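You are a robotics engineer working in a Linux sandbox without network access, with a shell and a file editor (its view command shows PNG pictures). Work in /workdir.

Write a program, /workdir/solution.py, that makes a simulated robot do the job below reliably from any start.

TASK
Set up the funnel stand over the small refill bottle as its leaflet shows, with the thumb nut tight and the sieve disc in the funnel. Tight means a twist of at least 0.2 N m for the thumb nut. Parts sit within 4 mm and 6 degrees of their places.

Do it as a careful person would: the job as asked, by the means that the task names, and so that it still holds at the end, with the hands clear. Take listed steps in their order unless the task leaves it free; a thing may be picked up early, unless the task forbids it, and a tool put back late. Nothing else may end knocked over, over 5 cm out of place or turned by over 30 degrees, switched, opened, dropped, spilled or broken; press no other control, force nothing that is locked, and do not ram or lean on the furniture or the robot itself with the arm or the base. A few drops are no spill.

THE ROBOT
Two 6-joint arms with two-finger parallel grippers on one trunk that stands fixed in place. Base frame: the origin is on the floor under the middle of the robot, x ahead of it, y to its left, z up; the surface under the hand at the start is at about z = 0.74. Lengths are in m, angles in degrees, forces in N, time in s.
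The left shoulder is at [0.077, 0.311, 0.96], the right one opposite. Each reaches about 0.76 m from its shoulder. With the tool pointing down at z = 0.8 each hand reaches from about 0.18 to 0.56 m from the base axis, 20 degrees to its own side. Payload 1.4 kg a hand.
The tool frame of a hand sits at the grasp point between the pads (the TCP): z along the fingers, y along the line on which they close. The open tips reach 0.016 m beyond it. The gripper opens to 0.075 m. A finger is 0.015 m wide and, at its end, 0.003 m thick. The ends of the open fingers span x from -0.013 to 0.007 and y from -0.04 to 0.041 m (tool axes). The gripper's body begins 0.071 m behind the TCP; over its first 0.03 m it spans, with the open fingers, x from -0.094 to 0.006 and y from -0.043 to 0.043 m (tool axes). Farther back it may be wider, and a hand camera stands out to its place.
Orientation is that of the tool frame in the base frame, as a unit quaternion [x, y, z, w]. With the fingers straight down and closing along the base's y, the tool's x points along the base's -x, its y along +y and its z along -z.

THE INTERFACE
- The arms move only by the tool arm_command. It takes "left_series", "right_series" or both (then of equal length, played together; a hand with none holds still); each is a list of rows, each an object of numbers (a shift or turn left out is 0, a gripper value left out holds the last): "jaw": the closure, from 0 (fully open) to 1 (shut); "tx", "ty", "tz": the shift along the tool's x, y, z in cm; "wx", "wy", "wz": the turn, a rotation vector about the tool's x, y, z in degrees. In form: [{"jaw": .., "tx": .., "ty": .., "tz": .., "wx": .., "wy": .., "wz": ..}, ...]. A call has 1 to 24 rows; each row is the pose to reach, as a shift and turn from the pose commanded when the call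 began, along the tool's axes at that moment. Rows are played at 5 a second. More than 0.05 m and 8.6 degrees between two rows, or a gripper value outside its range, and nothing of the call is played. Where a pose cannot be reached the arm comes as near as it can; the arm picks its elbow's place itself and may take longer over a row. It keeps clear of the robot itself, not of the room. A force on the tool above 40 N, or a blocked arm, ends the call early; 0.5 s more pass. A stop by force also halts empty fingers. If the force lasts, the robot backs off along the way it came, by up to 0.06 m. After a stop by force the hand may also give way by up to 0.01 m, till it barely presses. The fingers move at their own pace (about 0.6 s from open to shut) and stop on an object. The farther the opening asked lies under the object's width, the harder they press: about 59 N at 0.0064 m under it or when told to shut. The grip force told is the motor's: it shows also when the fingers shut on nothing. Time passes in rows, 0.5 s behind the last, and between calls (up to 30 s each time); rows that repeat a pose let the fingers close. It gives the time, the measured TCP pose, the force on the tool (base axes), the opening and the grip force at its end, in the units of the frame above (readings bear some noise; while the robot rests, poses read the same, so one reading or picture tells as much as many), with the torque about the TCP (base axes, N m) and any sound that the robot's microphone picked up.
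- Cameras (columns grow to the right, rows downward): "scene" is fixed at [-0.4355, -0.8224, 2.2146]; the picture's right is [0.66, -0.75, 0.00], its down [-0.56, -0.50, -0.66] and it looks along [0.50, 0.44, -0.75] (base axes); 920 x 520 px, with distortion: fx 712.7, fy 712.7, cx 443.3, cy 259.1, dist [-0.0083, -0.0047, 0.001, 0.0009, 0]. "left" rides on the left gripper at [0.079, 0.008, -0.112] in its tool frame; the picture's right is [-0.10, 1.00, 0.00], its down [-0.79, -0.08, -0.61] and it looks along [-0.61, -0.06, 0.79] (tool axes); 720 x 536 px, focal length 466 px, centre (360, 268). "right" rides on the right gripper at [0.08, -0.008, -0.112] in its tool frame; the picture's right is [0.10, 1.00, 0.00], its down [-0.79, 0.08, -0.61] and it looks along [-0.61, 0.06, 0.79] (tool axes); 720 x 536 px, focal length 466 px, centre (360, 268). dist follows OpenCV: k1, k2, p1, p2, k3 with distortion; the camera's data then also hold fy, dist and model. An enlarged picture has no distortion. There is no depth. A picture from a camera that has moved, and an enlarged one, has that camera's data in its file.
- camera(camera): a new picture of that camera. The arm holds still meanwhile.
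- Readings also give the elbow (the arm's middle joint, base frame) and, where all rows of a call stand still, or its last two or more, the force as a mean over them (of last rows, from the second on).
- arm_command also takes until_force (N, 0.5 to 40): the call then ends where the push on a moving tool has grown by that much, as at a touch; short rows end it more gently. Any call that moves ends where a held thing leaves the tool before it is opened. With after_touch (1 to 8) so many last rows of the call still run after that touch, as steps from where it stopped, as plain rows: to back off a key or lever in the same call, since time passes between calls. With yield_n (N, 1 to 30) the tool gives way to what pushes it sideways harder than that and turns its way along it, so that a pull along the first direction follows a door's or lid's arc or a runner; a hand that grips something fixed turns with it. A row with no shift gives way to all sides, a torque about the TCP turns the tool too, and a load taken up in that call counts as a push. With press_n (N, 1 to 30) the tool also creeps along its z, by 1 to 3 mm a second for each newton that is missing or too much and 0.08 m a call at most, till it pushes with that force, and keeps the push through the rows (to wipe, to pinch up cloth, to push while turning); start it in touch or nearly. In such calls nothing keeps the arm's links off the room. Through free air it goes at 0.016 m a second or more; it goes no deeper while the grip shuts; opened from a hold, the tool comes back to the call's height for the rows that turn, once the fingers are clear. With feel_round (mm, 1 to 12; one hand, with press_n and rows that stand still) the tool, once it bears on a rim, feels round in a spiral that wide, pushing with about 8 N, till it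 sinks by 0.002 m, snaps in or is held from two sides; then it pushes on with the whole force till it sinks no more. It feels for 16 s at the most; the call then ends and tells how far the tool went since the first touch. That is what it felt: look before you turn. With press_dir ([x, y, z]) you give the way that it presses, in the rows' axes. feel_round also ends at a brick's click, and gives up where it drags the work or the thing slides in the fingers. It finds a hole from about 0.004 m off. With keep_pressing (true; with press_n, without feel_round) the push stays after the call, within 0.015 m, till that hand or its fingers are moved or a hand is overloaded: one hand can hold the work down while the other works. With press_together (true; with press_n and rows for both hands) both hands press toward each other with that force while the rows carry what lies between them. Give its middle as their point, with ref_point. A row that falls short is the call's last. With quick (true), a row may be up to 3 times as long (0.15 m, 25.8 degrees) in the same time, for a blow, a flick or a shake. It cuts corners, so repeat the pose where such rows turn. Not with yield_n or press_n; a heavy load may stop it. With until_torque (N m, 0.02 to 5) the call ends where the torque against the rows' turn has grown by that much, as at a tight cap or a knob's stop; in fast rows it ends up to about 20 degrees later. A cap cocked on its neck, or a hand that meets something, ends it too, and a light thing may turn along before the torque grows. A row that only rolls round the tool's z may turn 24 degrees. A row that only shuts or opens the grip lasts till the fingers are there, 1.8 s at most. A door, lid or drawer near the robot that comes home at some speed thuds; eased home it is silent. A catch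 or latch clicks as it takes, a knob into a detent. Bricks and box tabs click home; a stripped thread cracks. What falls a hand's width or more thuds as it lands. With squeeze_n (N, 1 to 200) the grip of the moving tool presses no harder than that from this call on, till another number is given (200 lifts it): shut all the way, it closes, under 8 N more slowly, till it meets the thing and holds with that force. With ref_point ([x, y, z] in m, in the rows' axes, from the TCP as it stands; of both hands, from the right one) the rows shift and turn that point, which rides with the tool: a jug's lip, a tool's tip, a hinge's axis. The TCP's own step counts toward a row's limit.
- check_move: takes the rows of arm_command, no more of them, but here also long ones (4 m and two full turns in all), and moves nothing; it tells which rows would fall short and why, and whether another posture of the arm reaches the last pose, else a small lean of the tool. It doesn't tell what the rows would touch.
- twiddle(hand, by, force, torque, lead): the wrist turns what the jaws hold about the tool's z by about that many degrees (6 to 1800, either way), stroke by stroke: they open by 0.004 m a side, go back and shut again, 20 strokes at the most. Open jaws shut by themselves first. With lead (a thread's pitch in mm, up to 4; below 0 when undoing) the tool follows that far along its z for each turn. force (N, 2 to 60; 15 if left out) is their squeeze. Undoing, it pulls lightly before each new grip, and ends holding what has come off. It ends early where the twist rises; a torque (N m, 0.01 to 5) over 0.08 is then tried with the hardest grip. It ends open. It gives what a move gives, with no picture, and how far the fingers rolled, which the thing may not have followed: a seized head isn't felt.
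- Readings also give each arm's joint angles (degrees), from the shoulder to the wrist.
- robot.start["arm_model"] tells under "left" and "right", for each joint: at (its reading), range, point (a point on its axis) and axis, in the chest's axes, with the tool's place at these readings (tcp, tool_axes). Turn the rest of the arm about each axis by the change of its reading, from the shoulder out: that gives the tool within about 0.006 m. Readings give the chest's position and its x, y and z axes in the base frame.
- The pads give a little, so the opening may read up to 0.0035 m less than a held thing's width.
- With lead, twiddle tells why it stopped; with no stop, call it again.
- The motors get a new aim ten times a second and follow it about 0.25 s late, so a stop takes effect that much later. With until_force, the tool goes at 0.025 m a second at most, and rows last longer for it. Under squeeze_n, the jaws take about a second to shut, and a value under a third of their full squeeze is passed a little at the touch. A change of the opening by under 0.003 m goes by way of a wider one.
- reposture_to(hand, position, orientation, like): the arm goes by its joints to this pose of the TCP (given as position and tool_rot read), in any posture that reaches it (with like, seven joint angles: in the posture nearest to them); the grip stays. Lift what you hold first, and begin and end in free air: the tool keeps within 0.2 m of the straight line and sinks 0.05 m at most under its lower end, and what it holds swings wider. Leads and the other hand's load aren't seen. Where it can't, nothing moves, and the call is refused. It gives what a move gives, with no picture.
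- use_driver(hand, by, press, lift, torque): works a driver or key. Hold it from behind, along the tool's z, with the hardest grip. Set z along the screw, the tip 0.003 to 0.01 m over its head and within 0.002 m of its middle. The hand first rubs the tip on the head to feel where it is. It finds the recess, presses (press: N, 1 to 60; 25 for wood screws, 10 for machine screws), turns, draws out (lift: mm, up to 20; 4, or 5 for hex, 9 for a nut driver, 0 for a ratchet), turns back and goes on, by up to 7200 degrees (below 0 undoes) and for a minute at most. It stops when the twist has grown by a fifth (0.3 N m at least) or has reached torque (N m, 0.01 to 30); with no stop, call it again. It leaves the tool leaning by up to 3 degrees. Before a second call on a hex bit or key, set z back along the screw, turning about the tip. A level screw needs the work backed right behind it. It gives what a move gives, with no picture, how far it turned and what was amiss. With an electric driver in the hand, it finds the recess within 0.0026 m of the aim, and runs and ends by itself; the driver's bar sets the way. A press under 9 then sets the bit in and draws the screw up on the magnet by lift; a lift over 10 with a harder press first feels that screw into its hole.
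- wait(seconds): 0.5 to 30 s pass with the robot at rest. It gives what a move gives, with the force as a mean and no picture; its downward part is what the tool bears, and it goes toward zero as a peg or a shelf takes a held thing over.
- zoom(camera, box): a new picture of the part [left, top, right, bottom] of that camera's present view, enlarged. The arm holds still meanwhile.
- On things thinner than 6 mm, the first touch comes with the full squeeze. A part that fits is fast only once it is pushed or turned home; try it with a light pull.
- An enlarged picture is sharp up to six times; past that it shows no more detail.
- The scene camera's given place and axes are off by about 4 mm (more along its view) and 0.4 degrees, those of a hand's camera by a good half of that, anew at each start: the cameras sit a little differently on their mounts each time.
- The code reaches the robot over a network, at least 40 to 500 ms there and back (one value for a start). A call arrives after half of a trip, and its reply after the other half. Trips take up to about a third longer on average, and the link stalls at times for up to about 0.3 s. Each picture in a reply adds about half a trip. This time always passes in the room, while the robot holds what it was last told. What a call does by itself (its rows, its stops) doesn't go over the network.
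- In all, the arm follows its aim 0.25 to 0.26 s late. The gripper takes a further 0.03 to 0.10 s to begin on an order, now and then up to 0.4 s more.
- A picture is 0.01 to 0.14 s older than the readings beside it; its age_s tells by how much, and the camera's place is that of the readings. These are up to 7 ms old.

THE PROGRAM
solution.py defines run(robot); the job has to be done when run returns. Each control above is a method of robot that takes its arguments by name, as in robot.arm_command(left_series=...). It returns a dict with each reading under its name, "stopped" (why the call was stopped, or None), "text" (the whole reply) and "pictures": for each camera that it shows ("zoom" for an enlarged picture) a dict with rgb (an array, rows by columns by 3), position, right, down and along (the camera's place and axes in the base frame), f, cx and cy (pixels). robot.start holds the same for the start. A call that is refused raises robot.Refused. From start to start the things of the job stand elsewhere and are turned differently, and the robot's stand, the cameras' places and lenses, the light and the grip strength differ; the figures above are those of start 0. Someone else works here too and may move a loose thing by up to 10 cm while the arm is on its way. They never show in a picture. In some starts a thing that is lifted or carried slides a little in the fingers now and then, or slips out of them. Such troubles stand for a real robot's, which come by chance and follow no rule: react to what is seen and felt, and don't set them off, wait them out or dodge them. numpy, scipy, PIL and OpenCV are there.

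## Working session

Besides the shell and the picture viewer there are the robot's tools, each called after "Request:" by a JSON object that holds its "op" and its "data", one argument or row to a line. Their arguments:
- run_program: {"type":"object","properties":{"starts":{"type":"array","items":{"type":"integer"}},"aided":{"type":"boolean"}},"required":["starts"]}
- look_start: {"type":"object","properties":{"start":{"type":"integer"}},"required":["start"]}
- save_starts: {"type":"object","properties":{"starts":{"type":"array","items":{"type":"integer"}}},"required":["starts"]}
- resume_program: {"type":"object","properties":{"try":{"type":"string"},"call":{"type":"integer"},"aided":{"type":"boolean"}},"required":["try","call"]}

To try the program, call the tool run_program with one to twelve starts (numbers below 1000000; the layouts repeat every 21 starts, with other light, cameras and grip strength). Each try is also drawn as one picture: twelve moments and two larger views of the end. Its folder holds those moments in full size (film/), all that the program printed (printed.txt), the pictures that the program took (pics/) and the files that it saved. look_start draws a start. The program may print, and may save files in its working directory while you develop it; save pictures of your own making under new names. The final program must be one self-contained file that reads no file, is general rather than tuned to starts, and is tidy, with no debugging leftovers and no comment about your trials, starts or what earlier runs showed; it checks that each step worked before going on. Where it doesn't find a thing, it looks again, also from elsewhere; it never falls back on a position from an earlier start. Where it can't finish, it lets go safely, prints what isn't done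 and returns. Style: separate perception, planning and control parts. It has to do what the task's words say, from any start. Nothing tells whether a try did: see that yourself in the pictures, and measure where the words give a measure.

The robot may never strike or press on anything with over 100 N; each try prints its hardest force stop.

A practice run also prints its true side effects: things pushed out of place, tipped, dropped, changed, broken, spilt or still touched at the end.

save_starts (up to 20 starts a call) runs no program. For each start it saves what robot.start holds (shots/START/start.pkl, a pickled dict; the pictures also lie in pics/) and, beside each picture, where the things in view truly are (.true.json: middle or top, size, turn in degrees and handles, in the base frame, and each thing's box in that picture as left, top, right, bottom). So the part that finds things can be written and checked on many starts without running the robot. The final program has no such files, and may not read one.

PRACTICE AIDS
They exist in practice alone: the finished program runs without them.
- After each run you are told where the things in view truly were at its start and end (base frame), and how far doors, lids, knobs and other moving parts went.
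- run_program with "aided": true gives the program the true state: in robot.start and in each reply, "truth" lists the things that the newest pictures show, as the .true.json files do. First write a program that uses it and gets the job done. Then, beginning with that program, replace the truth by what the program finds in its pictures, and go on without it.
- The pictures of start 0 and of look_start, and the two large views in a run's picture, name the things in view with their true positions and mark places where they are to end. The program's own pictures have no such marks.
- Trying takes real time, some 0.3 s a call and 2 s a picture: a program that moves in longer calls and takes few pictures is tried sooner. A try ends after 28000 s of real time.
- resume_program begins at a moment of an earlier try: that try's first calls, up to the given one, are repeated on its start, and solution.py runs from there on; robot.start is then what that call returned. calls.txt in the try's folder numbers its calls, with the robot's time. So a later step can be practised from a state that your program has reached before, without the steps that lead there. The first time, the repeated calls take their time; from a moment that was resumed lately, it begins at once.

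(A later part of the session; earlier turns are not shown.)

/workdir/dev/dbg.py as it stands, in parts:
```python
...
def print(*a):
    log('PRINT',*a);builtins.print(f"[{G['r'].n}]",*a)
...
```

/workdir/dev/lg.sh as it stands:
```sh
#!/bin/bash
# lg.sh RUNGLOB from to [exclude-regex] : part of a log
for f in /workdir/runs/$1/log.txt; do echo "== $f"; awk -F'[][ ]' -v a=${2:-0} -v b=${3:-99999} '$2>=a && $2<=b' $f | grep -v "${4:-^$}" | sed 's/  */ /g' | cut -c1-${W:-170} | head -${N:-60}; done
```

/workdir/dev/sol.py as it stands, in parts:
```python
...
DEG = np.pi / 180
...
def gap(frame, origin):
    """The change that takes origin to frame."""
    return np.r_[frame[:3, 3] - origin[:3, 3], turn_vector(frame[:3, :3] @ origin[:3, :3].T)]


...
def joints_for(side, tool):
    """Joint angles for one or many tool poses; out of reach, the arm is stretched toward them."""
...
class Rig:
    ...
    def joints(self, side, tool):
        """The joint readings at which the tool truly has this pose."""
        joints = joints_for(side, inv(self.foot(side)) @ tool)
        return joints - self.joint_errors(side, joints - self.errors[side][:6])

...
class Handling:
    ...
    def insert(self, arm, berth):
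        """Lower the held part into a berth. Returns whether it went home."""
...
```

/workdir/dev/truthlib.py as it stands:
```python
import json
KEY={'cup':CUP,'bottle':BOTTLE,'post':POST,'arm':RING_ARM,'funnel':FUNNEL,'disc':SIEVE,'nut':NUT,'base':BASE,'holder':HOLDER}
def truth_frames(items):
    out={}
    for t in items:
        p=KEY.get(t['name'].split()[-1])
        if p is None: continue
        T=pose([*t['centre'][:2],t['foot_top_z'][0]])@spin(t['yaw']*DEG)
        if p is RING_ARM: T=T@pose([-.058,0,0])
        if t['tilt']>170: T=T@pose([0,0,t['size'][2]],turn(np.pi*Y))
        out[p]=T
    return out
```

```bash
cd /workdir && awk '$1>=296 && $1<=328' runs/032_start6/raw.txt | cut -c1-330 | sed "s/'//g"; N=30 W=200 dev/lg.sh 032_start6 255 286 'base '
```

```text
296 right 1 {tx: 0.09, ty: 0.0, tz: 0.09, wx: -0.31, wy: -0.16, wz: -0.21} {} [0.5546, 0.0155, 0.9982] [32.2, 36.8, 0.0, 63.6, 29.4, 90.2, 4.9] [2.8, 1.9, 1.2] [0.01, 0.05, -0.04] ["right joints allow a turn about the tools z of: [110.0, -120.0]"]
297 right 1 {tx: 0.1, ty: -0.16, tz: 0.04, wx: 0.24, wy: -0.29, wz: 0.2} {} [0.5536, 0.0139, 0.993] [32.2, 36.4, 0.0, 65.4, 28.1, 90.3, 4.8] [4.5, 4.5, 1.7] [-0.01, 0.09, 0.02] ["right joints allow a turn about the tools z of: [110.0, -120.0]"]
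298 right 1 {tx: 0.16, ty: 0.07, tz: 0.5, wx: -0.19, wy: 0.1, wz: -0.08} {} [0.5551, 0.0148, 0.9931] [32.1, 36.6, 0.0, 65.4, 27.6, 90.2, 4.8] [-12.3, -7.4, -5.1] [0.06, -0.08, -0.08] ["right joints allow a turn about the tools z of: [110.0, -120.0]"]
299 right 10 {tx: 0.86, ty: -0.05, tz: 0.5, wx: 0.02, wy: 0.18, wz: 0.08} {} [0.5573, 0.016, 0.9899] [32.2, 36.7, 0.0, 66.4, 25.9, 90.2, 4.8] [0.1, 0.5, 0.6] [-0.02, 0.02, -0.01] ["right joints allow a turn about the tools z of: [110.0, -120.0]"]
300 right 10 {tx: -0.01, ty: 0.01, tz: -0.01, wx: 0.05, wy: -0.02, wz: -0.08} {} [0.5577, 0.0157, 0.9897] [32.1, 36.6, 0.0, 66.5, 25.8, 90.3, 4.7] [-3.8, -2.6, -1.5] [0.08, -0.1, 0.02] ["right joints allow a turn about the tools z of: [110.0, -120.0]"]
301 right 20 {tx: 0.72, ty: -0.11, tz: -0.1, wx: 0.2, wy: 2.13, wz: 0.02} {} [0.5541, 0.0133, 0.9807] [32.1, 37.2, 0.0, 66.4, 27.2, 90.1, 4.6] [-0.3, 0.2, -1.7] [0.17, -0.19, 0.0] ["right joints allow a turn about the tools z of: [110.0, -120.0]"]
302 left 21 {tx: 12.8, ty: -3.91, tz: -30.32, wx: -56.07, wy: 34.39, wz: -65.19} {} [0.2917, 0.4093, 1.0583] [-25.4, -11.9, 0.0, 97.5, 72.0, 89.6, -0.6] [1.2, -1.1, -3.3] [0.04, -0.08, 0.03] ["left joints allow a turn about the tools z of: [120.0, -120.0]"]
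304 right 7 {tx: 0.42, ty: 1.01, tz: 1.09, wx: 30.65, wy: -0.55, wz: 32.94} {until_torque: 0.25} [0.5626, 0.033, 1.0019] [39.5, 55.2, 0.0, 28.3, 56.5, 122.7, 47.8] [-6.2, -6.7, -0.5] [-0.22, 0.11, 0.15] ["right joints allow a turn about the tools z of: [70.0, -10.0]"]
305 right 1 {tx: -2.97, ty: 1.61, tz: -1.67, wx: -4.24, wy: -4.02, wz: 3.13} {} [0.5593, 0.03, 0.9922] [39.5, 54.8, 0.0, 30.4, 56.3, 122.9, 47.5] [-1.0, -1.5, -5.0] [-0.12, 0.03, -0.06] ["right joints allow a turn about the tools z of: [70.0, 0.0]"]
306 right 3 {tx: -0.0, ty: 0.0, tz: 0.0, wx: 0.0, wy: 0.0, wz: 0.0} {squeeze_n: 200} [0.5629, 0.0333, 1.0045] [39.5, 54.8, 0.0, 28.5, 56.1, 122.7, 47.4] [5.2, 3.9, 2.4] [-0.05, 0.06, 0.02] ["right joints allow a turn about the tools z of: [70.0, 0.0]"]
307 right 13 {tx: 1.16, ty: -2.96, tz: 1.81, wx: -60.22, wy: 8.14, wz: -65.84} {} [0.5631, 0.0086, 0.9879] [24.6, 50.0, 0.0, 41.0, 49.4, 56.1, -37.4] [-13.9, -3.9, -4.5] [0.03, -0.09, -0.07] ["right joints allow a turn about the tools z of: [30.0, -80.0]"]
308 right 1 {tx: -0.04, ty: 0.07, tz: 0.07, wx: 0.06, wy: 0.14, wz: -0.11} {} [0.5629, 0.0094, 0.9828] [24.8, 51.7, 0.0, 38.5, 51.4, 56.3, -37.6] [13.9, 6.7, 3.9] [-0.14, 0.09, -0.05] ["right joints allow a turn about the tools z of: [30.0, -80.0]"]
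309 right 1 {tx: 0.12, ty: 0.02, tz: -0.05, wx: -0.07, wy: -0.21, wz: 0.49} {} [0.562, 0.0076, 0.9775] [24.6, 51.8, 0.0, 39.4, 51.2, 56.0, -37.5] [5.0, 3.0, 1.5] [0.0, 0.04, -0.04] ["right joints allow a turn about the tools z of: [30.0, -80.0]"]
310 right 3 {tx: -0.0, ty: 0.0, tz: 0.0, wx: -0.0, wy: -0.0, wz: -0.0} {squeeze_n: 200} [0.5643, 0.0074, 0.9787] [24.7, 51.6, 0.0, 39.5, 50.7, 56.7, -37.3] [4.9, 1.9, 1.5] [-0.08, 0.08, -0.02] ["right joints allow a turn about the tools z of: [30.0, -80.0]"]
312 right 13 {tx: -0.14, ty: 1.19, tz: 1.62, wx: 62.15, wy: -1.06, wz: 64.69} {until_torque: 0.25} [0.5616, 0.034, 1.0001] [39.6, 55.3, 0.0, 28.3, 56.6, 122.6, 47.5] [1.5, -0.2, -0.3] [0.04, 0.21, 0.19] ["right joints allow a turn about the tools z of: [70.0, 0.0]"]
313 right 1 {tx: -2.49, ty: 1.52, tz: -1.88, wx: -4.48, wy: -2.78, wz: 2.97} {} [0.5666, 0.0375, 1.0213] [39.6, 55.6, 0.0, 24.6, 56.6, 122.8, 47.4] [1.8, 0.5, 1.0] [-0.18, 0.22, 0.09] ["right joints allow a turn about the tools z of: [70.0, 0.0]"]
314 right 3 {tx: 0.0, ty: -0.0, tz: -0.0, wx: -0.0, wy: -0.0, wz: 0.0} {squeeze_n: 200} [0.5612, 0.0326, 0.9867] [39.5, 56.8, 0.0, 27.8, 57.4, 122.6, 47.3] [-0.7, 0.2, -1.4] [-0.08, 0.0, 0.03] ["right joints allow a turn about the tools z of: [70.0, 0.0]"]
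315 right 13 {tx: 0.71, ty: -2.87, tz: 1.89, wx: -59.99, wy: 7.67, wz: -65.55} {} [0.5675, 0.0096, 0.9898] [24.5, 53.0, 0.0, 35.1, 52.6, 56.0, -37.7] [-13.8, -5.6, -4.0] [-0.03, -0.12, -0.06] ["right joints allow a turn about the tools z of: [20.0, -80.0]"]
316 right 1 {tx: 0.27, ty: 0.18, tz: 0.24, wx: -0.12, wy: 0.51, wz: 0.45} {} [0.5602, 0.0085, 0.9731] [24.7, 52.7, 0.0, 38.2, 52.4, 56.0, -37.6] [-7.4, -3.4, -3.8] [-0.03, -0.03, -0.02] ["right joints allow a turn about the tools z of: [20.0, -80.0]"]
317 right 1 {tx: -0.54, ty: -0.46, tz: -0.42, wx: 0.76, wy: -0.69, wz: -0.46} {} [0.5669, 0.0083, 0.9834] [24.5, 53.6, 0.0, 34.9, 53.2, 56.1, -37.4] [-11.3, -4.2, -3.3] [0.02, -0.08, 0.02] ["right joints allow a turn about the tools z of: [10.0, -80.0]"]
318 right 1 {tx: -0.29, ty: 0.32, tz: -0.06, wx: -0.2, wy: -0.3, wz: -0.65} {} [0.5658, 0.0091, 0.9814] [24.6, 53.5, 0.0, 35.4, 53.0, 56.0, -37.7] [8.9, 2.8, 2.6] [-0.03, 0.08, -0.04] ["right joints allow a turn about the tools z of: [20.0, -80.0]"]
319 right 3 {tx: 0.0, ty: -0.0, tz: 0.0, wx: -0.0, wy: -0.0, wz: 0.0} {squeeze_n: 200} [0.5664, 0.009, 0.9825] [24.6, 53.7, 0.0, 34.8, 53.4, 56.4, -37.6] [3.0, 1.2, 1.2] [-0.04, 0.09, 0.04] ["right joints allow a turn about the tools z of: [20.0, -80.0]"]
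321 right 13 {tx: 0.09, ty: 1.13, tz: 1.57, wx: 62.4, wy: -0.42, wz: 65.12} {until_torque: 0.25} [0.5689, 0.0354, 1.0185] [39.4, 57.8, 0.0, 20.7, 58.8, 123.2, 47.4] [2.9, 3.3, 5.0] [-0.24, 0.23, 0.12] ["right joints allow a turn about the tools z of: [70.0, 0.0]"]
322 right 2 {tx: -3.81, ty: 1.91, tz: -2.58, wx: -5.82, wy: -4.73, wz: 4.67} {} [0.5722, 0.0376, 1.0414] [39.6, 55.1, 0.0, 22.8, 55.5, 124.2, 47.4] [-14.9, -12.8, -5.7] [-0.19, 0.29, 0.02] ["right joints allow a turn about the tools z of: [70.0, 0.0]"]
323 right 3 {tx: 0.0, ty: 0.0, tz: 0.0, wx: 0.0, wy: 0.0, wz: -0.0} {squeeze_n: 200} [0.561, 0.0292, 0.979] [39.7, 58.0, 0.0, 27.0, 58.4, 124.3, 47.4] [3.0, 2.3, -0.3] [-0.07, 0.06, -0.01] ["right joints allow a turn about the tools z of: [70.0, 0.0]", stops so far: 1, the hardest at 40 N, stopped in row 2 (rig
324 right 12 {tx: -1.14, ty: -1.82, tz: 0.4, wx: -62.11, wy: 4.02, wz: -64.66} {} [0.5697, 0.0124, 1.0079] [24.6, 51.1, 0.0, 35.9, 50.6, 55.6, -37.1] [-0.6, -0.2, -1.2] [0.02, -0.05, 0.03] ["right joints allow a turn about the tools z of: [20.0, -80.0]", stops so far: 1, the hardest at 40 N]
325 right 1 {tx: -0.0, ty: 0.02, tz: 0.05, wx: 0.16, wy: 0.19, wz: -0.08} {} [0.5687, 0.0108, 1.0081] [24.5, 50.8, 0.0, 36.2, 50.9, 55.6, -37.1] [-13.7, -5.8, -4.9] [-0.01, -0.1, -0.06] ["right joints allow a turn about the tools z of: [10.0, -80.0]", stops so far: 1, the hardest at 40 N]
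326 right 1 {tx: -0.01, ty: 0.0, tz: -0.01, wx: 0.01, wy: -0.01, wz: -0.01} {} [0.5688, 0.0108, 1.0082] [24.5, 50.8, 0.0, 36.2, 50.9, 55.6, -37.1] [-14.6, -5.3, -5.4] [0.02, -0.11, -0.04] ["right joints allow a turn about the tools z of: [20.0, -80.0]", stops so far: 1, the hardest at 40 N]
327 right 3 {tx: 0.0, ty: 0.0, tz: -0.0, wx: -0.0, wy: -0.0, wz: -0.0} {squeeze_n: 200} [0.5699, 0.0112, 1.0017] [24.5, 52.4, 0.0, 34.2, 52.2, 55.8, -37.3] [-0.9, 0.4, -0.1] [0.05, -0.05, -0.03] ["right joints allow a turn about the tools z of: [20.0, -80.0]", stops so far: 1, the hardest at 40 N]
328 right 5 {tx: -0.15, ty: -0.41, tz: -5.87, wx: 0.08, wy: 0.81, wz: -0.07} {} [0.5569, -0.032, 1.029] [20.8, 47.5, 0.0, 35.2, 60.2, 54.1, -41.1] [13.9, 4.6, 5.8] [-0.02, 0.11, -0.01] ["right joints allow a turn about the tools z of: [10.0, -70.0]", stops so far: 1, the hardest at 40 N]
== /workdir/runs/032_start6/log.txt
[257 576s] right 0.91/0.45 0.77/0.90 [ 0. 0.2 1.1 0.7 4.8 -0. ] d51
[257 576s] left 0.79/0.30 0.70/0.94 [ 1.4 2. -1.4 0.3 4.2 -0.3] d52
[257 576s] scene 0.91/0.47 0.91/0.06 [ 1.5 0.8 1.7 -0.6 1.5 0.1] d53
[257 576s] gauge ring arm [ 0.1 0.3 0.1 0.5 4.4 -0.2] sd 1.9 T:[0.57, -0.049, 0.923] y-90.0 t5
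[257 576s] MOVE cpu 88
[257 576s] TAKE thumb nut right 0 lean 45 cost 0.5 -> post
[262 594s] examine thumb nut 0.86/1.00 0.86/1.00 ('at', [495.0, 97.0, 741.0], 'tilt', 0, 'd', [0.1, -1.2, -1.8, 0.1, -0.1, -0.0]) T:[0.506, 0.101, 0.747] y28.0 t0 d54
[264 596s] examine thumb nut 0.85/1.00 0.85/1.00 ('at', [493.0, 98.0, 740.0], 'tilt', 0, 'd', [-2.1, 1.3, -0.4, 0.0, -0.0, 0.0]) T:[0.506, 0.101, 0.747] y28.0 t0 d55
[269 604s] grip w 25.9 miss [ 0.8 -0. -0.1] shift [ 0.1 -0.5 -1.1 0.2 -0.3 -0.1]
[271 605s] load ['0.88/0.78'] [ 0.8 0.5 0.9 0.1 -0.6 -0.1] w 25.9 d56
[274 616s] load ['0.92/0.75'] [-1.1 -0.3 0.5 -0. -0.1 0. ] w 25.9 d57
[276 616s] right 0.76/0.10 0.92/0.75 [ 0.3 2.9 0.1 -0.4 -0.2 0. ] d58
[276 616s] left 0.67/0.22 0.83/0.44 [ 1.4 -0.6 -2.3 0.1 -0.2 0. ] d59
[276 616s] scene 0.00/0.00 0.76/0.35 [ 2.7 0.7 -0.8 0. 0.2 -0. ] d60
[276 616s] gauge thumb nut [ 1.2 -0. -1.8 0.1 -0.1 0. ] sd 3.6 T:[0.572, 0.014, 0.973] y-2.0 t0
[281 623s] descended [-0.2 1.4 -2.4 -0.1 0.1 0. ] lead [-0.3 0.2 9. 0.6 -0.8 0.1]
[282 626s] carry 10 [ 3.3 0.4 15.6 0. -1.4 0. ] M 0.02 w 25.9 
[283 631s] carry 20 [-1.6 -1. 15.4 0.2 0. 0. ] M -0.01 w 25.9 
[284 636s] carry 20 [-1.5 0.5 15.1 0.2 0.1 0. ] M 0.01 w 25.9 
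[285 640s] carry 20 [-3.2 -0.4 15.4 0. 0.3 -0. ] M 0.02 w 25.9 
[286 645s] carry 20 [-3.4 0.6 15.6 0. 0.3 0. ] M 0.02 w 25.9 
[286 645s] insert False
```

```bash
cd /workdir && cat > tmp/j1.py <<'E'
import sys;sys.path.insert(0,'/workdir/dev')
from off import *
R=[]
for f in sorted(glob.glob('runs/032_*/joints.pkl')):
    for n,side,load,stopped,c,new in pickle.load(open(f,'rb')):
        if stopped: continue
        jc=joints_for(side,c[-1]);jn=joints_for(side,new);jp=joints_for(side,c[-2]);j0=joints_for(side,c[0])
        R.append((int(f.split('start')[1].split('/')[0]),n,load,len(c)-2,jc,jn,jp,j0,gap(new,c[-1])))
el=np.array([r[4][2] for r in R])/DEG;g=np.array([r[8] for r in R])*U;ld=np.array([r[2] for r in R]);dj=np.array([r[5]-r[4] for r in R])/DEG
for lo,hi in((0,20),(20,25),(25,30),(30,35),(35,40),(40,45),(45,50),(50,60),(60,70),(70,90),(90,120),(120,180)):
    m=(el>=lo)&(el<hi)&~ld
    if m.sum(): print(lo,hi,m.sum(),'mean',g[m].mean(0),'sd',g[m].std(0),'maxz',abs(g[m,2]).max().round(1),'J',dj[m].mean(0).round(2).tolist(),dj[m].std(0).round(2).tolist())
E
python3 tmp/j1.py
```

```text
0 20 3 mean [ 0.  -0.6 -2.4 -0.2 -0.   0. ] sd [0.8 0.2 3.7 0.2 0.5 0.2] maxz 6.7 J [-0.04, -2.09, 4.7, -2.58, 0.07, -0.02] [0.03, 1.52, 3.52, 1.77, 0.09, 0.2]
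20 25 8 mean [-2.3  0.1 -5.6  0.   0.7 -0.1] sd [1.3 0.9 4.  0.4 0.8 0.2] maxz 13.5 J [0.02, -1.15, 3.29, -1.42, -0.22, 0.0] [0.04, 1.5, 2.72, 1.7, 0.21, 0.15]
25 30 105 mean [-0.6  0.3 -0.8 -0.1  0.  -0. ] sd [1.2 1.1 4.  0.4 0.6 0.3] maxz 17.3 J [0.08, -0.48, 1.08, -0.63, -0.06, 0.08] [0.13, 0.96, 1.75, 1.11, 0.18, 0.35]
30 35 401 mean [-0.3  0.3 -0.4 -0.  -0.  -0. ] sd [1.6 1.2 4.3 0.4 0.7 0.2] maxz 30.0 J [0.07, -0.25, 0.55, -0.35, -0.1, 0.08] [0.12, 0.84, 1.4, 1.02, 0.22, 0.28]
35 40 305 mean [-1.   0.5 -2.1  0.1  0.3 -0.1] sd [2.2 1.1 6.3 0.5 1.1 0.2] maxz 28.2 J [0.07, -0.13, 0.53, -0.1, -0.18, 0.05] [0.12, 0.77, 1.06, 0.99, 0.34, 0.32]
40 45 80 mean [-1.   0.4 -2.   0.   0.3  0. ] sd [1.8 1.2 5.2 0.4 0.9 0.3] maxz 16.3 J [0.09, -0.1, 0.46, -0.05, -0.21, -0.07] [0.14, 0.53, 0.85, 0.73, 0.34, 0.31]
45 50 71 mean [-0.3  0.2 -0.4 -0.1  0.   0. ] sd [0.9 1.  2.4 0.3 0.3 0.5] maxz 6.6 J [0.04, -0.17, 0.42, -0.26, -0.06, 0.0] [0.13, 0.47, 0.77, 0.57, 0.25, 0.51]
50 60 298 mean [-0.2  0.2 -0.2 -0.1 -0.  -0. ] sd [1.3 1.3 2.9 0.3 0.4 0.4] maxz 12.4 J [0.05, -0.07, 0.15, -0.1, -0.07, 0.07] [0.17, 0.6, 0.99, 0.74, 0.27, 0.45]
60 70 455 mean [-0.5  0.   0.2  0.  -0.  -0.1] sd [1.2 1.2 2.7 0.3 0.4 0.3] maxz 11.2 J [0.01, -0.19, 0.28, -0.14, -0.03, 0.12] [0.16, 0.51, 0.68, 0.58, 0.26, 0.37]
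70 90 577 mean [-0.6  0.2 -0.3  0.   0.1 -0. ] sd [2.  1.6 2.6 0.3 0.4 0.4] maxz 11.4 J [0.03, -0.06, 0.13, 0.08, -0.02, 0.08] [0.22, 0.53, 0.64, 0.5, 0.3, 0.4]
90 120 929 mean [ 0.4  0.2  0.1 -0.   0.  -0. ] sd [2.  1.3 1.8 0.3 0.3 0.4] maxz 10.4 J [0.01, -0.02, 0.01, -0.01, -0.05, 0.06] [0.29, 0.4, 0.43, 0.42, 0.35, 0.36]
120 180 164 mean [-0.2 -0.   0.4 -0.1  0.  -0. ] sd [1.2 1.1 1.3 0.3 0.3 0.2] maxz 3.4 J [0.02, -0.05, -0.02, 0.1, -0.04, 0.04] [0.27, 0.35, 0.29, 0.31, 0.29, 0.33]
```

```bash
cd /workdir && cat > tmp/j2.py <<'E'
import sys;sys.path.insert(0,'/workdir/dev')
from off import *
R=[]
for f in sorted(glob.glob('runs/032_*/joints.pkl')):
    J=pickle.load(open(f,'rb'))
    for n,side,load,stopped,c,new in J:
        if stopped or load: continue
        jc=joints_for(side,c[-1]);jn=joints_for(side,new)
        same=np.allclose(c[-1],c[1])
        R.append((int(f.split('start')[1].split('/')[0]),n,same,len(c)-2,jc/DEG,gap(new,c[-1])*U,side))
import collections
el=np.array([r[4][2] for r in R]);li=np.array([r[4][1] for r in R]);gz=np.array([r[5][2] for r in R]);st=np.array([r[0] for r in R]);same=np.array([r[2] for r in R])
print('rms z by lift (rows) and elbow (cols)')
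eb=[0,30,35,40,50,60,80,180];lb=[-90,0,20,30,35,40,45,50,55,90]
for a,b in zip(lb,lb[1:]):
    print(a,b,*[(lambda m:f'{np.sqrt((gz[m]**2).mean()):5.1f}({m.sum():3d})' if m.sum() else '          ')((li>=a)&(li<b)&(el>=c)&(el<d)) for c,d in zip(eb,eb[1:])])
for s in sorted(set(st)):
    print(s,*[(lambda m:f'{np.sqrt((gz[m]**2).mean()):5.1f}({m.sum():3d})' if m.sum() else '          ')((st==s)&(el>=c)&(el<d)) for c,d in zip(eb,eb[1:])])
big=[r for r in R if abs(r[5][2])>11]
print(collections.Counter((r[0],r[6]) for r in big))
for r in big[::4][:25]: print(r[0],r[1],r[2],r[3],r[4].round(0),r[5])
E
python3 tmp/j2.py
```

```text
rms z by lift (rows) and elbow (cols)
-90 0                                                                     1.3(571)
0 20                                                          2.0( 63)   1.6(372)
20 30                                    3.5(  1)   3.4(  4)   2.7( 92)   2.3(154)
30 35                                    4.3(  4)   4.2( 25)   2.8(127)   2.6( 76)
35 40                         2.7(  1)   3.1(  8)   2.8(112)   2.3(248)   2.6(100)
40 45                         0.9(  3)   2.6( 36)   2.7( 77)   3.8( 64)   2.7( 62)
45 50   2.9(  1)   1.7(  1)   3.8( 24)   1.4( 64)   2.0( 16)   3.9( 41)   2.4( 41)
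50 55   5.1( 30)   4.7(305)   6.9(273)  13.1( 13)   2.4(  6)   2.9( 51)   2.2( 10)
55 90   4.1( 85)   3.1( 95)   2.1(  4)   2.5( 25)   2.9( 58)   2.9( 53)           
0              3.7(  5)   0.0(  1)   2.8(  5)   2.6( 23)   2.4(142)   1.5( 95)
1                                    3.1(  8)   2.3( 10)   2.1( 52)   1.8(189)
2   2.5( 21)   1.6( 48)   1.6( 51)   2.7(  8)   2.5( 32)   3.0( 49)   1.7(123)
3   1.8( 13)   1.1( 67)   1.6( 32)   2.9( 12)   2.7( 21)   2.5( 44)   2.0( 87)
5   7.2(  8)   3.0( 85)   2.4( 24)   2.4(  5)   3.6( 17)   3.1( 34)   2.0(101)
6   8.9( 12)  13.8( 28)  13.5( 68)  12.6( 14)   6.1( 20)   2.9( 77)   2.1(115)
7   0.9(  1)   1.3(  9)   1.9( 69)   1.3( 26)   3.2( 32)   2.7( 38)   1.8(113)
9                                    3.0(  7)   1.5( 34)   2.4( 85)   2.0(117)
12   3.1( 18)   2.8( 72)   2.7( 16)   3.1(  5)   2.7( 11)   3.4( 52)   2.1(115)
15   3.6( 38)   2.9( 64)   3.8( 16)   1.4(  6)   2.8(  6)   3.1( 66)   1.8(112)
16                                    2.6( 30)   1.8( 75)   2.9( 40)   1.6(113)
19   1.9(  5)   1.9( 23)   1.7( 28)   1.0( 25)   3.6( 17)   2.8( 60)   1.5(106)
Counter({(6, 'left'): 58, (6, 'right'): 6, (15, 'right'): 1, (5, 'left'): 1, (9, 'left'): 1})
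15 289 True 3 [ 40.  55.  27.  70. -27.  55.] [ -1.5  -2.3 -12.6  -1.1   1.5  -0.1]
6 325 False 1 [ 25.  54.  34.  54.  34. -38.] [ 2.8  2.2 26.1  2.7 -3.3 -0. ]
6 408 False 1 [-38.  53.  37.  55.  35. -45.] [ -4.3   1.3 -12.    0.3   2.2  -0.1]
6 415 False 13 [-38.  52.  39.  53.  35. -44.] [ -6.1   2.4 -13.5   0.9   2.6  -0.4]
6 419 True 3 [-38.  51.  39.  52.  35. -44.] [ -5.6   1.2 -18.9   1.3   3.   -0.1]
6 426 False 1 [-38.  52.  38.  53.  35. -44.] [ -6.5   2.6 -14.7   1.    2.6  -0.3]
6 433 False 13 [-38.  52.  38.  52.  36. -45.] [ -6.2   4.  -17.    1.1   3.1  -0.2]
6 437 True 3 [-38.  51.  38.  53.  35. -44.] [ -6.2   2.5 -22.    1.4   3.1  -0.2]
6 444 False 1 [-38.  52.  38.  53.  35. -45.] [ -5.5   2.9 -13.5   1.    2.4  -0.2]
6 451 False 1 [-38.  52.  38.  52.  36. -44.] [ -4.8   2.3 -14.    0.8   2.6  -0.1]
6 458 False 1 [-38.  51.  39.  52.  35. -44.] [ -6.7   1.7 -14.8   1.2   2.7   0.1]
6 465 False 13 [-38.  51.  39.  52.  35. -44.] [ -6.3   3.3 -16.3   1.1   3.   -0.4]
6 472 False 13 [-38.  51.  40.  51.  35. -44.] [ -5.1   2.5 -15.7   0.9   2.6  -0.3]
6 479 False 1 [-38.  51.  39.  52.  35. -44.] [ -5.2   2.2 -13.8   1.    2.6   0.1]
6 486 True 3 [-38.  51.  41.  51.  36. -45.] [ -5.3   3.2 -14.9   0.8   2.6  -0. ]
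6 493 True 3 [-38.  50.  41.  51.  36. -44.] [ -5.9   1.6 -15.5   0.8   2.5  -0.3]
6 559 False 4 [ 19.  36.  54.  56.  13. -17.] [  1.8   3.1 -12.3  -1.1   1.9  -0.1]
```

```bash
cd /workdir && cat > tmp/j3.py <<'E'
import sys;sys.path.insert(0,'/workdir/dev')
from off import *
J=pickle.load(open(f'runs/{sys.argv[1]}/joints.pkl','rb'))
raw={int(l.split()[0]):l for l in open(f'runs/{sys.argv[1]}/raw.txt')}
import re
for n,side,load,stopped,c,new in J:
    if int(sys.argv[2])<=n<=int(sys.argv[3]):
        jc=joints_for(side,c[-1]);jn=joints_for(side,new)
        ls=re.findall(r'\[([-0-9., ]+)\]',raw[n])
        print(n,side[0],int(load),len(c)-2,'cmd',(c[-1][:3,3]*1e3).round(),'e',gap(new,c[-1])*U,'dj',(jn-jc)/DEG,'el',round(jc[2]/DEG),'F',ls[2])
E
python3 tmp/j3.py 032_start6 402 430; python3 tmp/j3.py 032_start6 300 328
```

```text
403 l 1 14 cmd [564.  12. 956.] e [14.7 -7.3 42.2 -3.5 -6.9  0.3] dj [ 0.  -2.1 -2.5 -3.5 -0.4 -0.7] el 24 F -7.9, 3.1, 2.7
404 l 1 1 cmd [577.   5. 988.] e [ 8.1 -3.2 32.8 -2.2 -4.9 -0.1] dj [ 0.1 -0.2 -5.  -0.2 -0.2  0. ] el 25 F -6.4, 2.6, 1.0
405 l 0 3 cmd [577.   5. 988.] e [ -4.6   1.8 -13.5   0.9   2.3  -0.1] dj [ 0.   0.5  1.2  0.7 -0.1  0.1] el 25 F -33.6, 12.3, -14.1
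406 l 0 13 cmd [558.  -4. 958.] e [-1.4 -1.6  0.4 -1.   0.2 -0.1] dj [ 0.  -0.8  1.3 -0.7 -0.8 -0.5] el 37 F -10.9, 10.1, -2.7
407 l 0 1 cmd [560.  -3. 966.] e [-2.6 -0.  -6.8 -0.3  1.1  0.1] dj [ 0.1 -0.   1.   0.  -0.7 -0.7] el 37 F -5.3, 3.9, 0.2
408 l 0 1 cmd [561.  -5. 973.] e [ -4.3   1.3 -12.    0.3   2.2  -0.1] dj [ 0.1  0.8  0.2  1.3 -1.  -0.5] el 37 F 1.7, -2.0, 2.0
409 l 0 1 cmd [563.  -3. 975.] e [ -4.5   0.9 -13.3   0.6   2.2  -0. ] dj [ 0.   1.   0.1  1.4 -0.7 -0.5] el 38 F 9.8, -9.9, 4.5
410 l 0 3 cmd [563.  -3. 975.] e [ -4.7   0.6 -13.2   0.4   2.3  -0.1] dj [ 0.1  0.9  0.2  1.3 -1.  -0.6] el 38 F -2.4, 2.5, 0.3
412 l 1 14 cmd [569.  16. 958.] e [ 3.8 -3.9 12.9 -1.7 -2.1 -0. ] dj [-0.  -1.6  1.3 -2.6 -0.7 -0.5] el 36 F -12.4, 4.6, -0.4
413 l 1 1 cmd [577.  11. 978.] e [ -6.8   3.  -16.6   1.    3.1   0. ] dj [ 0.1  0.8  1.1  1.3 -0.3 -0.1] el 36 F 7.1, -2.6, 3.0
414 l 0 3 cmd [577.  11. 978.] e [ -7.7   3.3 -16.7   1.1   3.1  -0.1] dj [ 0.1  0.6  1.5  1.3 -0.3  0. ] el 36 F 2.0, -0.8, -0.3
415 l 0 13 cmd [563.  -3. 975.] e [ -6.1   2.4 -13.5   0.9   2.6  -0.4] dj [ 0.1  0.5  0.9  1.3 -1.1 -0.1] el 39 F 3.7, -2.4, 1.0
416 l 0 1 cmd [566.  -3. 983.] e [ -5.6   1.5 -18.1   1.1   3.   -0.3] dj [ 0.1  1.4 -0.1  1.9 -1.  -0.3] el 38 F 2.6, -2.0, 0.7
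417 l 0 1 cmd [564.  -3. 983.] e [ -6.1   1.3 -20.2   1.3   3.1  -0.1] dj [-0.   1.6 -0.   1.9 -0.8 -0.5] el 39 F 12.4, -11.2, 3.4
418 l 0 1 cmd [567.  -3. 991.] e [ -6.3  -0.3 -18.4   1.1   3.   -0.3] dj [-0.2  1.6 -0.4  2.1 -0.9 -0.5] el 39 F 5.6, -4.4, 1.9
419 l 0 3 cmd [567.  -3. 991.] e [ -5.6   1.2 -18.9   1.3   3.   -0.1] dj [-0.   1.7 -0.5  2.2 -0.7 -0.5] el 39 F -1.7, 2.0, 1.5
421 l 1 14 cmd [571.  12. 974.] e [ 5.2 -5.  14.2 -2.  -2.5  0.1] dj [-0.1 -2.1  2.3 -3.7 -0.6 -0.8] el 27 F -12.0, 3.4, -0.5
422 l 1 1 cmd [ 581.    7. 1002.] e [ -8.8   2.5 -28.7   1.6   4.8   0.1] dj [-0.   1.4  2.1  1.4 -0.2 -0.5] el 29 F -13.9, 4.1, -6.1
423 l 0 3 cmd [ 581.    7. 1002.] e [ -5.5   2.1 -14.4   0.9   2.6  -0.1] dj [ 0.   0.4  1.5  0.9 -0.2 -0. ] el 29 F 1.3, 0.4, 0.6
424 l 0 13 cmd [565.  -3. 982.] e [ -6.    2.7 -15.    0.8   2.6  -0.3] dj [ 0.1  0.2  1.7  0.8 -1.1 -0.3] el 39 F 1.4, -1.2, 0.7
425 l 0 1 cmd [565.  -2. 982.] e [ -6.6   1.8 -14.9   0.9   2.6  -0.2] dj [-0.   0.5  1.1  1.2 -0.8 -0.4] el 39 F -3.8, 2.9, -2.0
426 l 0 1 cmd [566.  -3. 984.] e [ -6.5   2.6 -14.7   1.    2.6  -0.3] dj [ 0.   0.3  1.4  1.1 -0.8 -0.2] el 38 F 1.2, -0.8, 0.9
427 l 0 1 cmd [566.  -5. 985.] e [ -5.9   2.4 -14.9   1.1   2.9  -0.3] dj [ 0.1  1.1 -0.2  2.2 -1.  -0.3] el 37 F -5.1, 4.6, -2.2
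428 l 0 3 cmd [566.  -5. 985.] e [ -5.4   2.2 -14.8   0.9   2.6  -0.1] dj [ 0.1  0.9  0.3  1.7 -0.8 -0.4] el 37 F 1.5, -1.0, 2.0
430 l 1 14 cmd [572.  11. 976.] e [ 3.4 -3.  11.7 -1.3 -1.7  0.4] dj [-0.1 -1.4  1.1 -2.2 -0.2 -0.8] el 31 F -11.8, 3.6, 0.6
300 r 1 10 cmd [556.  15. 989.] e [ 1.7  0.3  1.1  0.1  0.2 -0.2] dj [-0.1  0.5 -1.1  0.7 -0.   0.2] el 68 F -3.8, -2.6, -1.5
301 r 1 20 cmd [552.  12. 984.] e [ 2.3  1.2 -2.8  0.2 -0.   0. ] dj [-0.1  0.6 -0.3 -0.5  0.2  0.1] el 67 F -0.3, 0.2, -1.7
302 l 0 21 cmd [ 291.  409. 1060.] e [ 1.1  0.8 -2.1 -0.3  0.1 -0.5] dj [ 0.3  0.3  0.2 -0.3 -0.5  0.7] el 97 F 1.2, -1.1, -3.3
304 r 1 7 cmd [551.  24. 974.] e [11.2  9.  28.1  3.6 -4.6  0.2] dj [-0.  -0.8 -2.2 -2.9  0.  -0.3] el 30 F -6.2, -6.7, -0.5
305 r 1 1 cmd [ 563.   33. 1008.] e [ -4.1  -3.2 -16.2  -1.7   2.    0.1] dj [ 0.  -0.2  3.  -0.3  0.  -0.2] el 28 F -1.0, -1.5, -5.0
306 r 0 3 cmd [ 563.   33. 1008.] e [-0.5  0.1 -3.9 -0.2  0.4  0.2] dj [-0.  -0.   0.8 -0.3  0.2 -0.1] el 28 F 5.2, 3.9, 2.4
307 r 0 13 cmd [563.   8. 982.] e [ 0.1  0.8  5.8  0.7 -1.  -0.3] dj [ 0.1 -1.7  2.5 -2.2 -0.1  0.5] el 38 F -13.9, -3.9, -4.5
308 r 0 1 cmd [563.   9. 982.] e [ 0.4  0.7  0.9  0.1 -0.1 -0.1] dj [ 0.   0.  -0.2 -0.1 -0.1  0.2] el 38 F 13.9, 6.7, 3.9
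309 r 0 1 cmd [562.   8. 981.] e [-0.  -0.1 -3.9 -0.3  0.4 -0. ] dj [ 0.   0.4 -0.1  0.1 -0.1 -0. ] el 40 F 5.0, 3.0, 1.5
310 r 0 3 cmd [562.   8. 981.] e [ 2.3 -0.3 -2.7 -0.5 -0.2 -0.4] dj [ 0.1  0.7 -0.8  0.2 -0.7  0. ] el 40 F 4.9, 1.9, 1.5
312 r 1 13 cmd [555.  24. 972.] e [ 7.  10.4 28.5  4.1 -3.8  0.8] dj [ 0.1 -1.9 -0.8 -3.   1.  -0.1] el 28 F 1.5, -0.2, -0.3
313 r 1 1 cmd [ 562.   34. 1004.] e [ 5.1  3.5 17.3  1.7 -2.4 -0.1] dj [ 0.   0.7 -4.   0.3 -0.2 -0. ] el 28 F 1.8, 0.5, 1.0
314 r 0 3 cmd [ 562.   34. 1004.] e [ -0.3  -1.4 -17.3  -1.5   1.7  -0. ] dj [-0.1  1.7 -0.2  0.7 -0.  -0.1] el 28 F -0.7, 0.2, -1.4
315 r 0 13 cmd [564.   8. 981.] e [ 3.   1.9  8.8  0.7 -1.4 -0. ] dj [ 0.  -0.2 -0.9 -0.4  0.   0.1] el 36 F -13.8, -5.6, -4.0
316 r 0 1 cmd [563.   8. 977.] e [-2.7  0.2 -4.2 -0.1  0.5  0.3] dj [ 0.1 -0.5  1.7 -0.7  0.3 -0.1] el 37 F -7.4, -3.4, -3.8
317 r 0 1 cmd [567.   7. 984.] e [-0.3  0.9 -0.8  0.2  0.1  0.1] dj [ 0.   0.   0.2 -0.2  0.2  0.1] el 35 F -11.3, -4.2, -3.3
318 r 0 1 cmd [565.  10. 987.] e [ 1.3 -0.7 -5.3 -0.1  0.7 -0.1] dj [-0.2  1.  -0.8  0.4  0.2  0.1] el 36 F 8.9, 2.8, 2.6
319 r 0 3 cmd [565.  10. 987.] e [ 1.9 -0.8 -4.2 -0.3  0.5 -0.4] dj [-0.1  1.1 -1.3  0.7 -0.3  0.2] el 36 F 3.0, 1.2, 1.2
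321 r 1 13 cmd [557.  24. 975.] e [11.6 11.7 43.1  5.7 -6.2  0.5] dj [-0.  -3.7  0.9 -5.7  0.7 -0.1] el 20 F 2.9, 3.3, 5.0
322 r 1 2 cmd [ 569.   35. 1022.] e [ 3.6  2.4 18.9  1.8 -3.  -0.6] dj [ 0.2 -1.9  1.3 -2.8 -0.9  0.2] el 21 F -14.9, -12.8, -5.7
323 r 0 3 cmd [ 569.   35. 1022.] e [ -7.6  -6.  -43.5  -4.6   4.6  -0.4] dj [ 0.2  1.   5.5  0.1 -0.9  0.1] el 21 F 3.0, 2.3, -0.3
324 r 0 12 cmd [566.   8. 982.] e [ 3.7  4.2 25.6  2.4 -3.6 -0. ] dj [ 0.1 -3.1  2.1 -3.6  0.5  0.6] el 34 F -0.6, -0.2, -1.2
325 r 0 1 cmd [566.   9. 982.] e [ 2.8  2.2 26.1  2.7 -3.3 -0. ] dj [-0.2 -3.6  2.9 -3.8  0.9  0.6] el 34 F -13.7, -5.8, -4.9
326 r 0 1 cmd [ 569.   11. 1008.] e [ 0.1  0.  -0.1 -0.1 -0.1 -0. ] dj [ 0.   0.  -0.1  0.  -0.1 -0. ] el 36 F -14.6, -5.3, -5.4
327 r 0 3 cmd [ 569.   11. 1008.] e [ 1.2  0.4 -6.6 -0.6  0.7 -0.1] dj [ 0.1  1.6 -2.   1.3 -0.3 -0.1] el 36 F -0.9, 0.4, -0.1
328 r 0 5 cmd [ 557.  -33. 1046.] e [ -0.1   1.2 -16.6  -1.2   2.1  -0.2] dj [ 0.3  2.  -0.8  1.1 -0.6  0.1] el 36 F 13.9, 4.6, 5.8
```

```bash
cd /workdir && N=70 W=200 dev/lg.sh 032_start6 340 545 'base \|TEXT'; grep -c . runs/032_start6/calls.txt; sed -n 405,412p runs/032_start6/calls.txt
```

```text
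== /workdir/runs/032_start6/log.txt
[340 745s] screw 45 -50
[341 750s] run_down False 50 axis [560.9 3.8 938.3] hand [16.4 0.5 35.9] grip [-0. 0.2 -0.6] M -0.03 w 25.2 N 0.945 87.0 A -90.0 4 P 0.0
[347 764s] run_down False 95 axis [561.5 4.7 939.4] hand [11.6 2. 23.5] grip [-0.9 -0.3 -5.7] M 0.10 w 25.3 N 0.945 -7.0 A -90.0 4 P 0.0
[353 776s] run_down False 94 axis [561. 4.5 938.9] hand [ 8.8 2.2 16.5] grip [ 1.2 -0.1 -2.6] M 0.13 w 25.4 N 0.944 -101.0 A -90.0 4 P 0.0
[362 793s] run_down False 95 axis [560.8 5.9 938.7] hand [ 7.6 2.9 16.4] grip [-0. -0.2 -2.2] M 0.17 w 25.8 N 0.944 165.0 A -90.0 4 P 0.0
[370 808s] run_down False 94 axis [560. 5.8 938. ] hand [12.5 1. 24.3] grip [ 1. -0.4 3.2] M 0.09 w 25.4 N 0.944 72.0 A -90.0 4 P 0.0
[376 820s] run_down False 94 axis [559.9 5. 938.3] hand [11. 2.4 21.3] grip [ 1.3 -0.1 1.3] M 0.14 w 25.7 N 0.944 -21.0 A -90.0 4 P 0.0
[385 836s] run_down False 94 axis [560. 5.1 938.1] hand [11. 2.8 21.8] grip [ 1.7 -0.4 2.9] M 0.03 w 25.4 N 0.943 -115.0 A -90.0 4 P 0.0
[394 852s] run_down False 94 axis [559.9 6.9 937.7] hand [11.7 0.3 19.3] grip [-2. -0.8 -1.2] M 0.10 w 25.3 N 0.943 150.0 A -90.0 4 P 0.0
[403 869s] run_down False 94 axis [559.5 5.5 937. ] hand [14.9 1.8 21.9] grip [ 0.9 -0.3 7.1] M 0.17 w 24.8 N 0.943 57.0 A -90.0 4 P 0.0
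[412 886s] run_down False 95 axis [559.2 7.3 936.5] hand [ 6.7 1. 10.7] grip [-2.4 -0.3 -8. ] M 0.09 w 25.6 N 0.943 -35.0 A -93.0 1 P 0.0
[421 902s] run_down False 95 axis [559.3 6.6 936.8] hand [10.5 2.1 18.2] grip [1.5 0. 0.9] M 0.07 w 25.5 N 0.942 -129.0 A -90.0 4 P 0.0
[430 918s] run_down False 94 axis [559.3 6.4 936.2] hand [10. 2.2 18.9] grip [ 0.5 -0.3 0. ] M 0.12 w 25.8 N 0.942 137.0 A -90.0 4 P 0.0
[439 935s] run_down False 94 axis [559. 6.8 936.6] hand [11. 3. 18.4] grip [-0.3 -0.3 0.4] M 0.16 w 25.8 N 0.942 43.0 A -90.0 4 P 0.0
[447 950s] run_down False 94 axis [559. 6.7 935.6] hand [10.4 0.6 19. ] grip [-0.8 -0.5 1.1] M 0.02 w 25.9 N 0.942 -50.0 A -90.0 4 P 0.0
[454 964s] run_down False 94 axis [559.6 6.9 935.4] hand [ 8.4 2.4 16.5] grip [ 0.2 -0.5 -1.9] M 0.16 w 25.9 N 0.941 -144.0 A -90.0 4 P 0.0
[462 979s] run_down False 95 axis [560.3 7.5 935.7] hand [ 8.6 1.4 16.9] grip [-0.5 -0.3 -1.9] M 0.09 w 25.3 N 0.941 122.0 A -90.0 4 P 0.0
[469 993s] run_down False 94 axis [559.3 8.1 934.8] hand [ 9. -0.8 16.1] grip [ 1.3 -0.3 1.8] M -0.08 w 25.2 N 0.941 28.0 A -90.0 4 P 0.0
[475 1006s] run_down False 94 axis [559.5 6.8 934.5] hand [ 9.2 1.4 17.7] grip [-0.2 -0.3 -0.1] M 0.15 w 25.1 N 0.94 -66.0 A -91.0 3 P 0.0
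[481 1014s] load ['0.44/0.83', '0.44/0.83', '0.88/0.78', '0.89/0.76', '0.40/0.95', '0.48/0.74', '0.70/0.58', '0.37/0.72'] [ 0.8 0.3 -1.3 -0. 1.6 0. ] w 25.5 d68
[482 1020s] run_down False 95 axis [557.9 7. 934.8] hand [4.9 1.7 5.4] grip [ 2.4 -0.4 -1.2] M 0.13 w 25.2 N 0.94 -160.0 A -91.0 2 P 0.0
[487 1027s] load ['0.41/0.87', '0.41/0.87', '0.88/0.77', '0.89/0.76', '0.72/0.61', '0.48/0.74', '0.70/0.59', '0.41/0.80'] [ 0.9 0.3 -0.9 0. 1.5 -0. ] w 25.5 d69
[488 1033s] run_down False 94 axis [556.6 6.8 934.8] hand [ 9.5 2. 15.2] grip [ 0.5 -0.3 -0.5] M 0.15 w 25.5 N 0.94 107.0 A -92.0 1 P 0.0
[494 1042s] load ['0.42/0.91', '0.42/0.91', '0.89/0.76', '0.88/0.77', '0.54/0.97', '0.39/0.79', '0.76/0.58', '0.44/0.56'] [ 0.9 0.4 -0.8 0.1 1.6 -0.1] w 25.8 d70
[495 1048s] run_down False 94 axis [555.4 6.6 934.8] hand [10.5 3.6 17.1] grip [ 0.7 -0.4 -1.2] M 0.00 w 25.8 N 0.94 13.0 A -92.0 1 P 0.0
[496 1049s] MOVED post [0.569, 0.01, 0.853] -> [0.569, 0.01, 0.862] tilt 1 yaw 0.0 0.0
[497 1050s] MOVED post [0.569, 0.01, 0.862] -> [0.57, 0.01, 0.853] tilt 0 yaw 0.0 0.0
[500 1056s] load ['0.40/0.95', '0.40/0.95', '0.87/0.72', '0.30/0.69', '0.40/0.82', '0.53/0.75', '0.62/0.62', '0.40/0.74'] [ 0.7 0.5 -0.1 0. 1.8 -0. ] w 25.4 d71
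[501 1060s] run_down True 35 axis [554.9 6.3 934.4] hand [-0.9 4.8 0.9] grip [-0.7 -0.5 0.3] M -0.01 w 25.4 N 0.94 -21.0 A -92.0 0 P 0.0
[509 1071s] PRINT Setback: the thumb nut is no longer in the fingers.
[509 1071s] MOVE cpu 97
[509 1071s] TAKE thumb nut left 0 lean 45 cost 0.6 -> post
[511 1073s] examine thumb nut 0.84/1.00 0.84/1.00 ('at', [560.0, 5.0, 933.0], 'tilt', 0, 'd', [-0.4, -1.3, 1.2, 0.0, -0.1, -0.0]) T:[0.57, 0.009, 0.94] y-34.0 t0 d72
[513 1075s] examine thumb nut 0.83/0.92 0.84/0.93 ('at', [559.0, 5.0, 932.0], 'tilt', 0, 'd', [-0.9, 0.6, -0.7, 0.1, 0.0, 0.0]) T:[0.57, 0.009, 0.94] y-34.0 t0 d73
[517 1080s] screw 45 -50
[518 1082s] run_down True 2 axis [558.5 6. 933.7] hand [-1. 1.5 1. ] grip [ 0.8 0.5 -0.9] M -0.14 w 25.6 N 0.94 -36.0 A -90.0 0 P 2.0
[520 1085s] tighten True 6 axis [558.5 6. 933.7] hand [-1.1 2.9 -0.5] grip [ 0.8 0.5 -0.9] M 0.59 w 25.6 N 0.94 -42.0 A -94.0 0 P -2.0
[527 1093s] load ['0.36/0.92', '0.36/0.92', '0.80/0.77', '0.37/0.67', '0.68/0.63', '0.52/0.76', '0.72/0.67', '0.42/0.65'] [ 0.8 0.3 -1.6 0. 1.5 -0. ] w 26.0 d74
[531 1099s] tighten True 16 axis [556.8 5.8 934.3] hand [ 0.6 3.6 -0.9] grip [ 2.1 -0.3 -0.4] M 0.60 w 25.2 N 0.94 -43.0 A -94.0 0 P -2.0
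[531 1099s] screwed True
[538 1109s] left 0.85/0.17 0.80/1.00 [ 0.2 -0.4 3.8 0.5 -0.2 0. ] d75
[538 1109s] right 0.70/0.12 0.79/0.94 [ 0.6 -1.9 1.3 0.5 0.1 -0. ] d76
[538 1109s] scene 0.87/0.45 0.87/0.92 [-0.2 0. 1. -0.4 -0.3 0. ] d77
[538 1109s] gauge thumb nut [ 0.2 -0.3 1.4 0.2 -0.1 -0. ] sd 1.5 T:[0.57, 0.01, 0.94] y-42.0 t0
[538 1109s] MOVE cpu 99
[542 1122s] right 0.75/0.66 0.84/0.79 [-0.4 0.5 1.5 1. 0.6 -2.5] d78
[542 1122s] gauge ring arm [-0.4 0.5 1.2 0.8 0.5 -2.5] sd 2.5 T:[0.567, -0.048, 0.927] y-93.0 t0
[542 1122s] ring [ 0.5 0.4 1.2 0.5 -0.8 -2.5] T:[0.567, -0.048, 0.927] y-93.0 t0 T:[0.57, 0.01, 0.853] y-1.0 t0
[544 1127s] examine ring arm 0.75/0.84 0.75/0.84 ('at', [559.0, 6.0, 920.0], 'tilt', 1, 'd', [-1.3, -0.9, -1.4, -0.2, 0.2, -0.4]) T:[0.567, -0.048, 0.927] y-93.0 t0 d79
673
405 871.5 s arm_command
406 875.4 s arm_command
407 876.4 s arm_command
408 877.4 s arm_command
409 878.5 s arm_command
410 880.0 s arm_command
411 880.4 s camera
412 885.9 s arm_command
```

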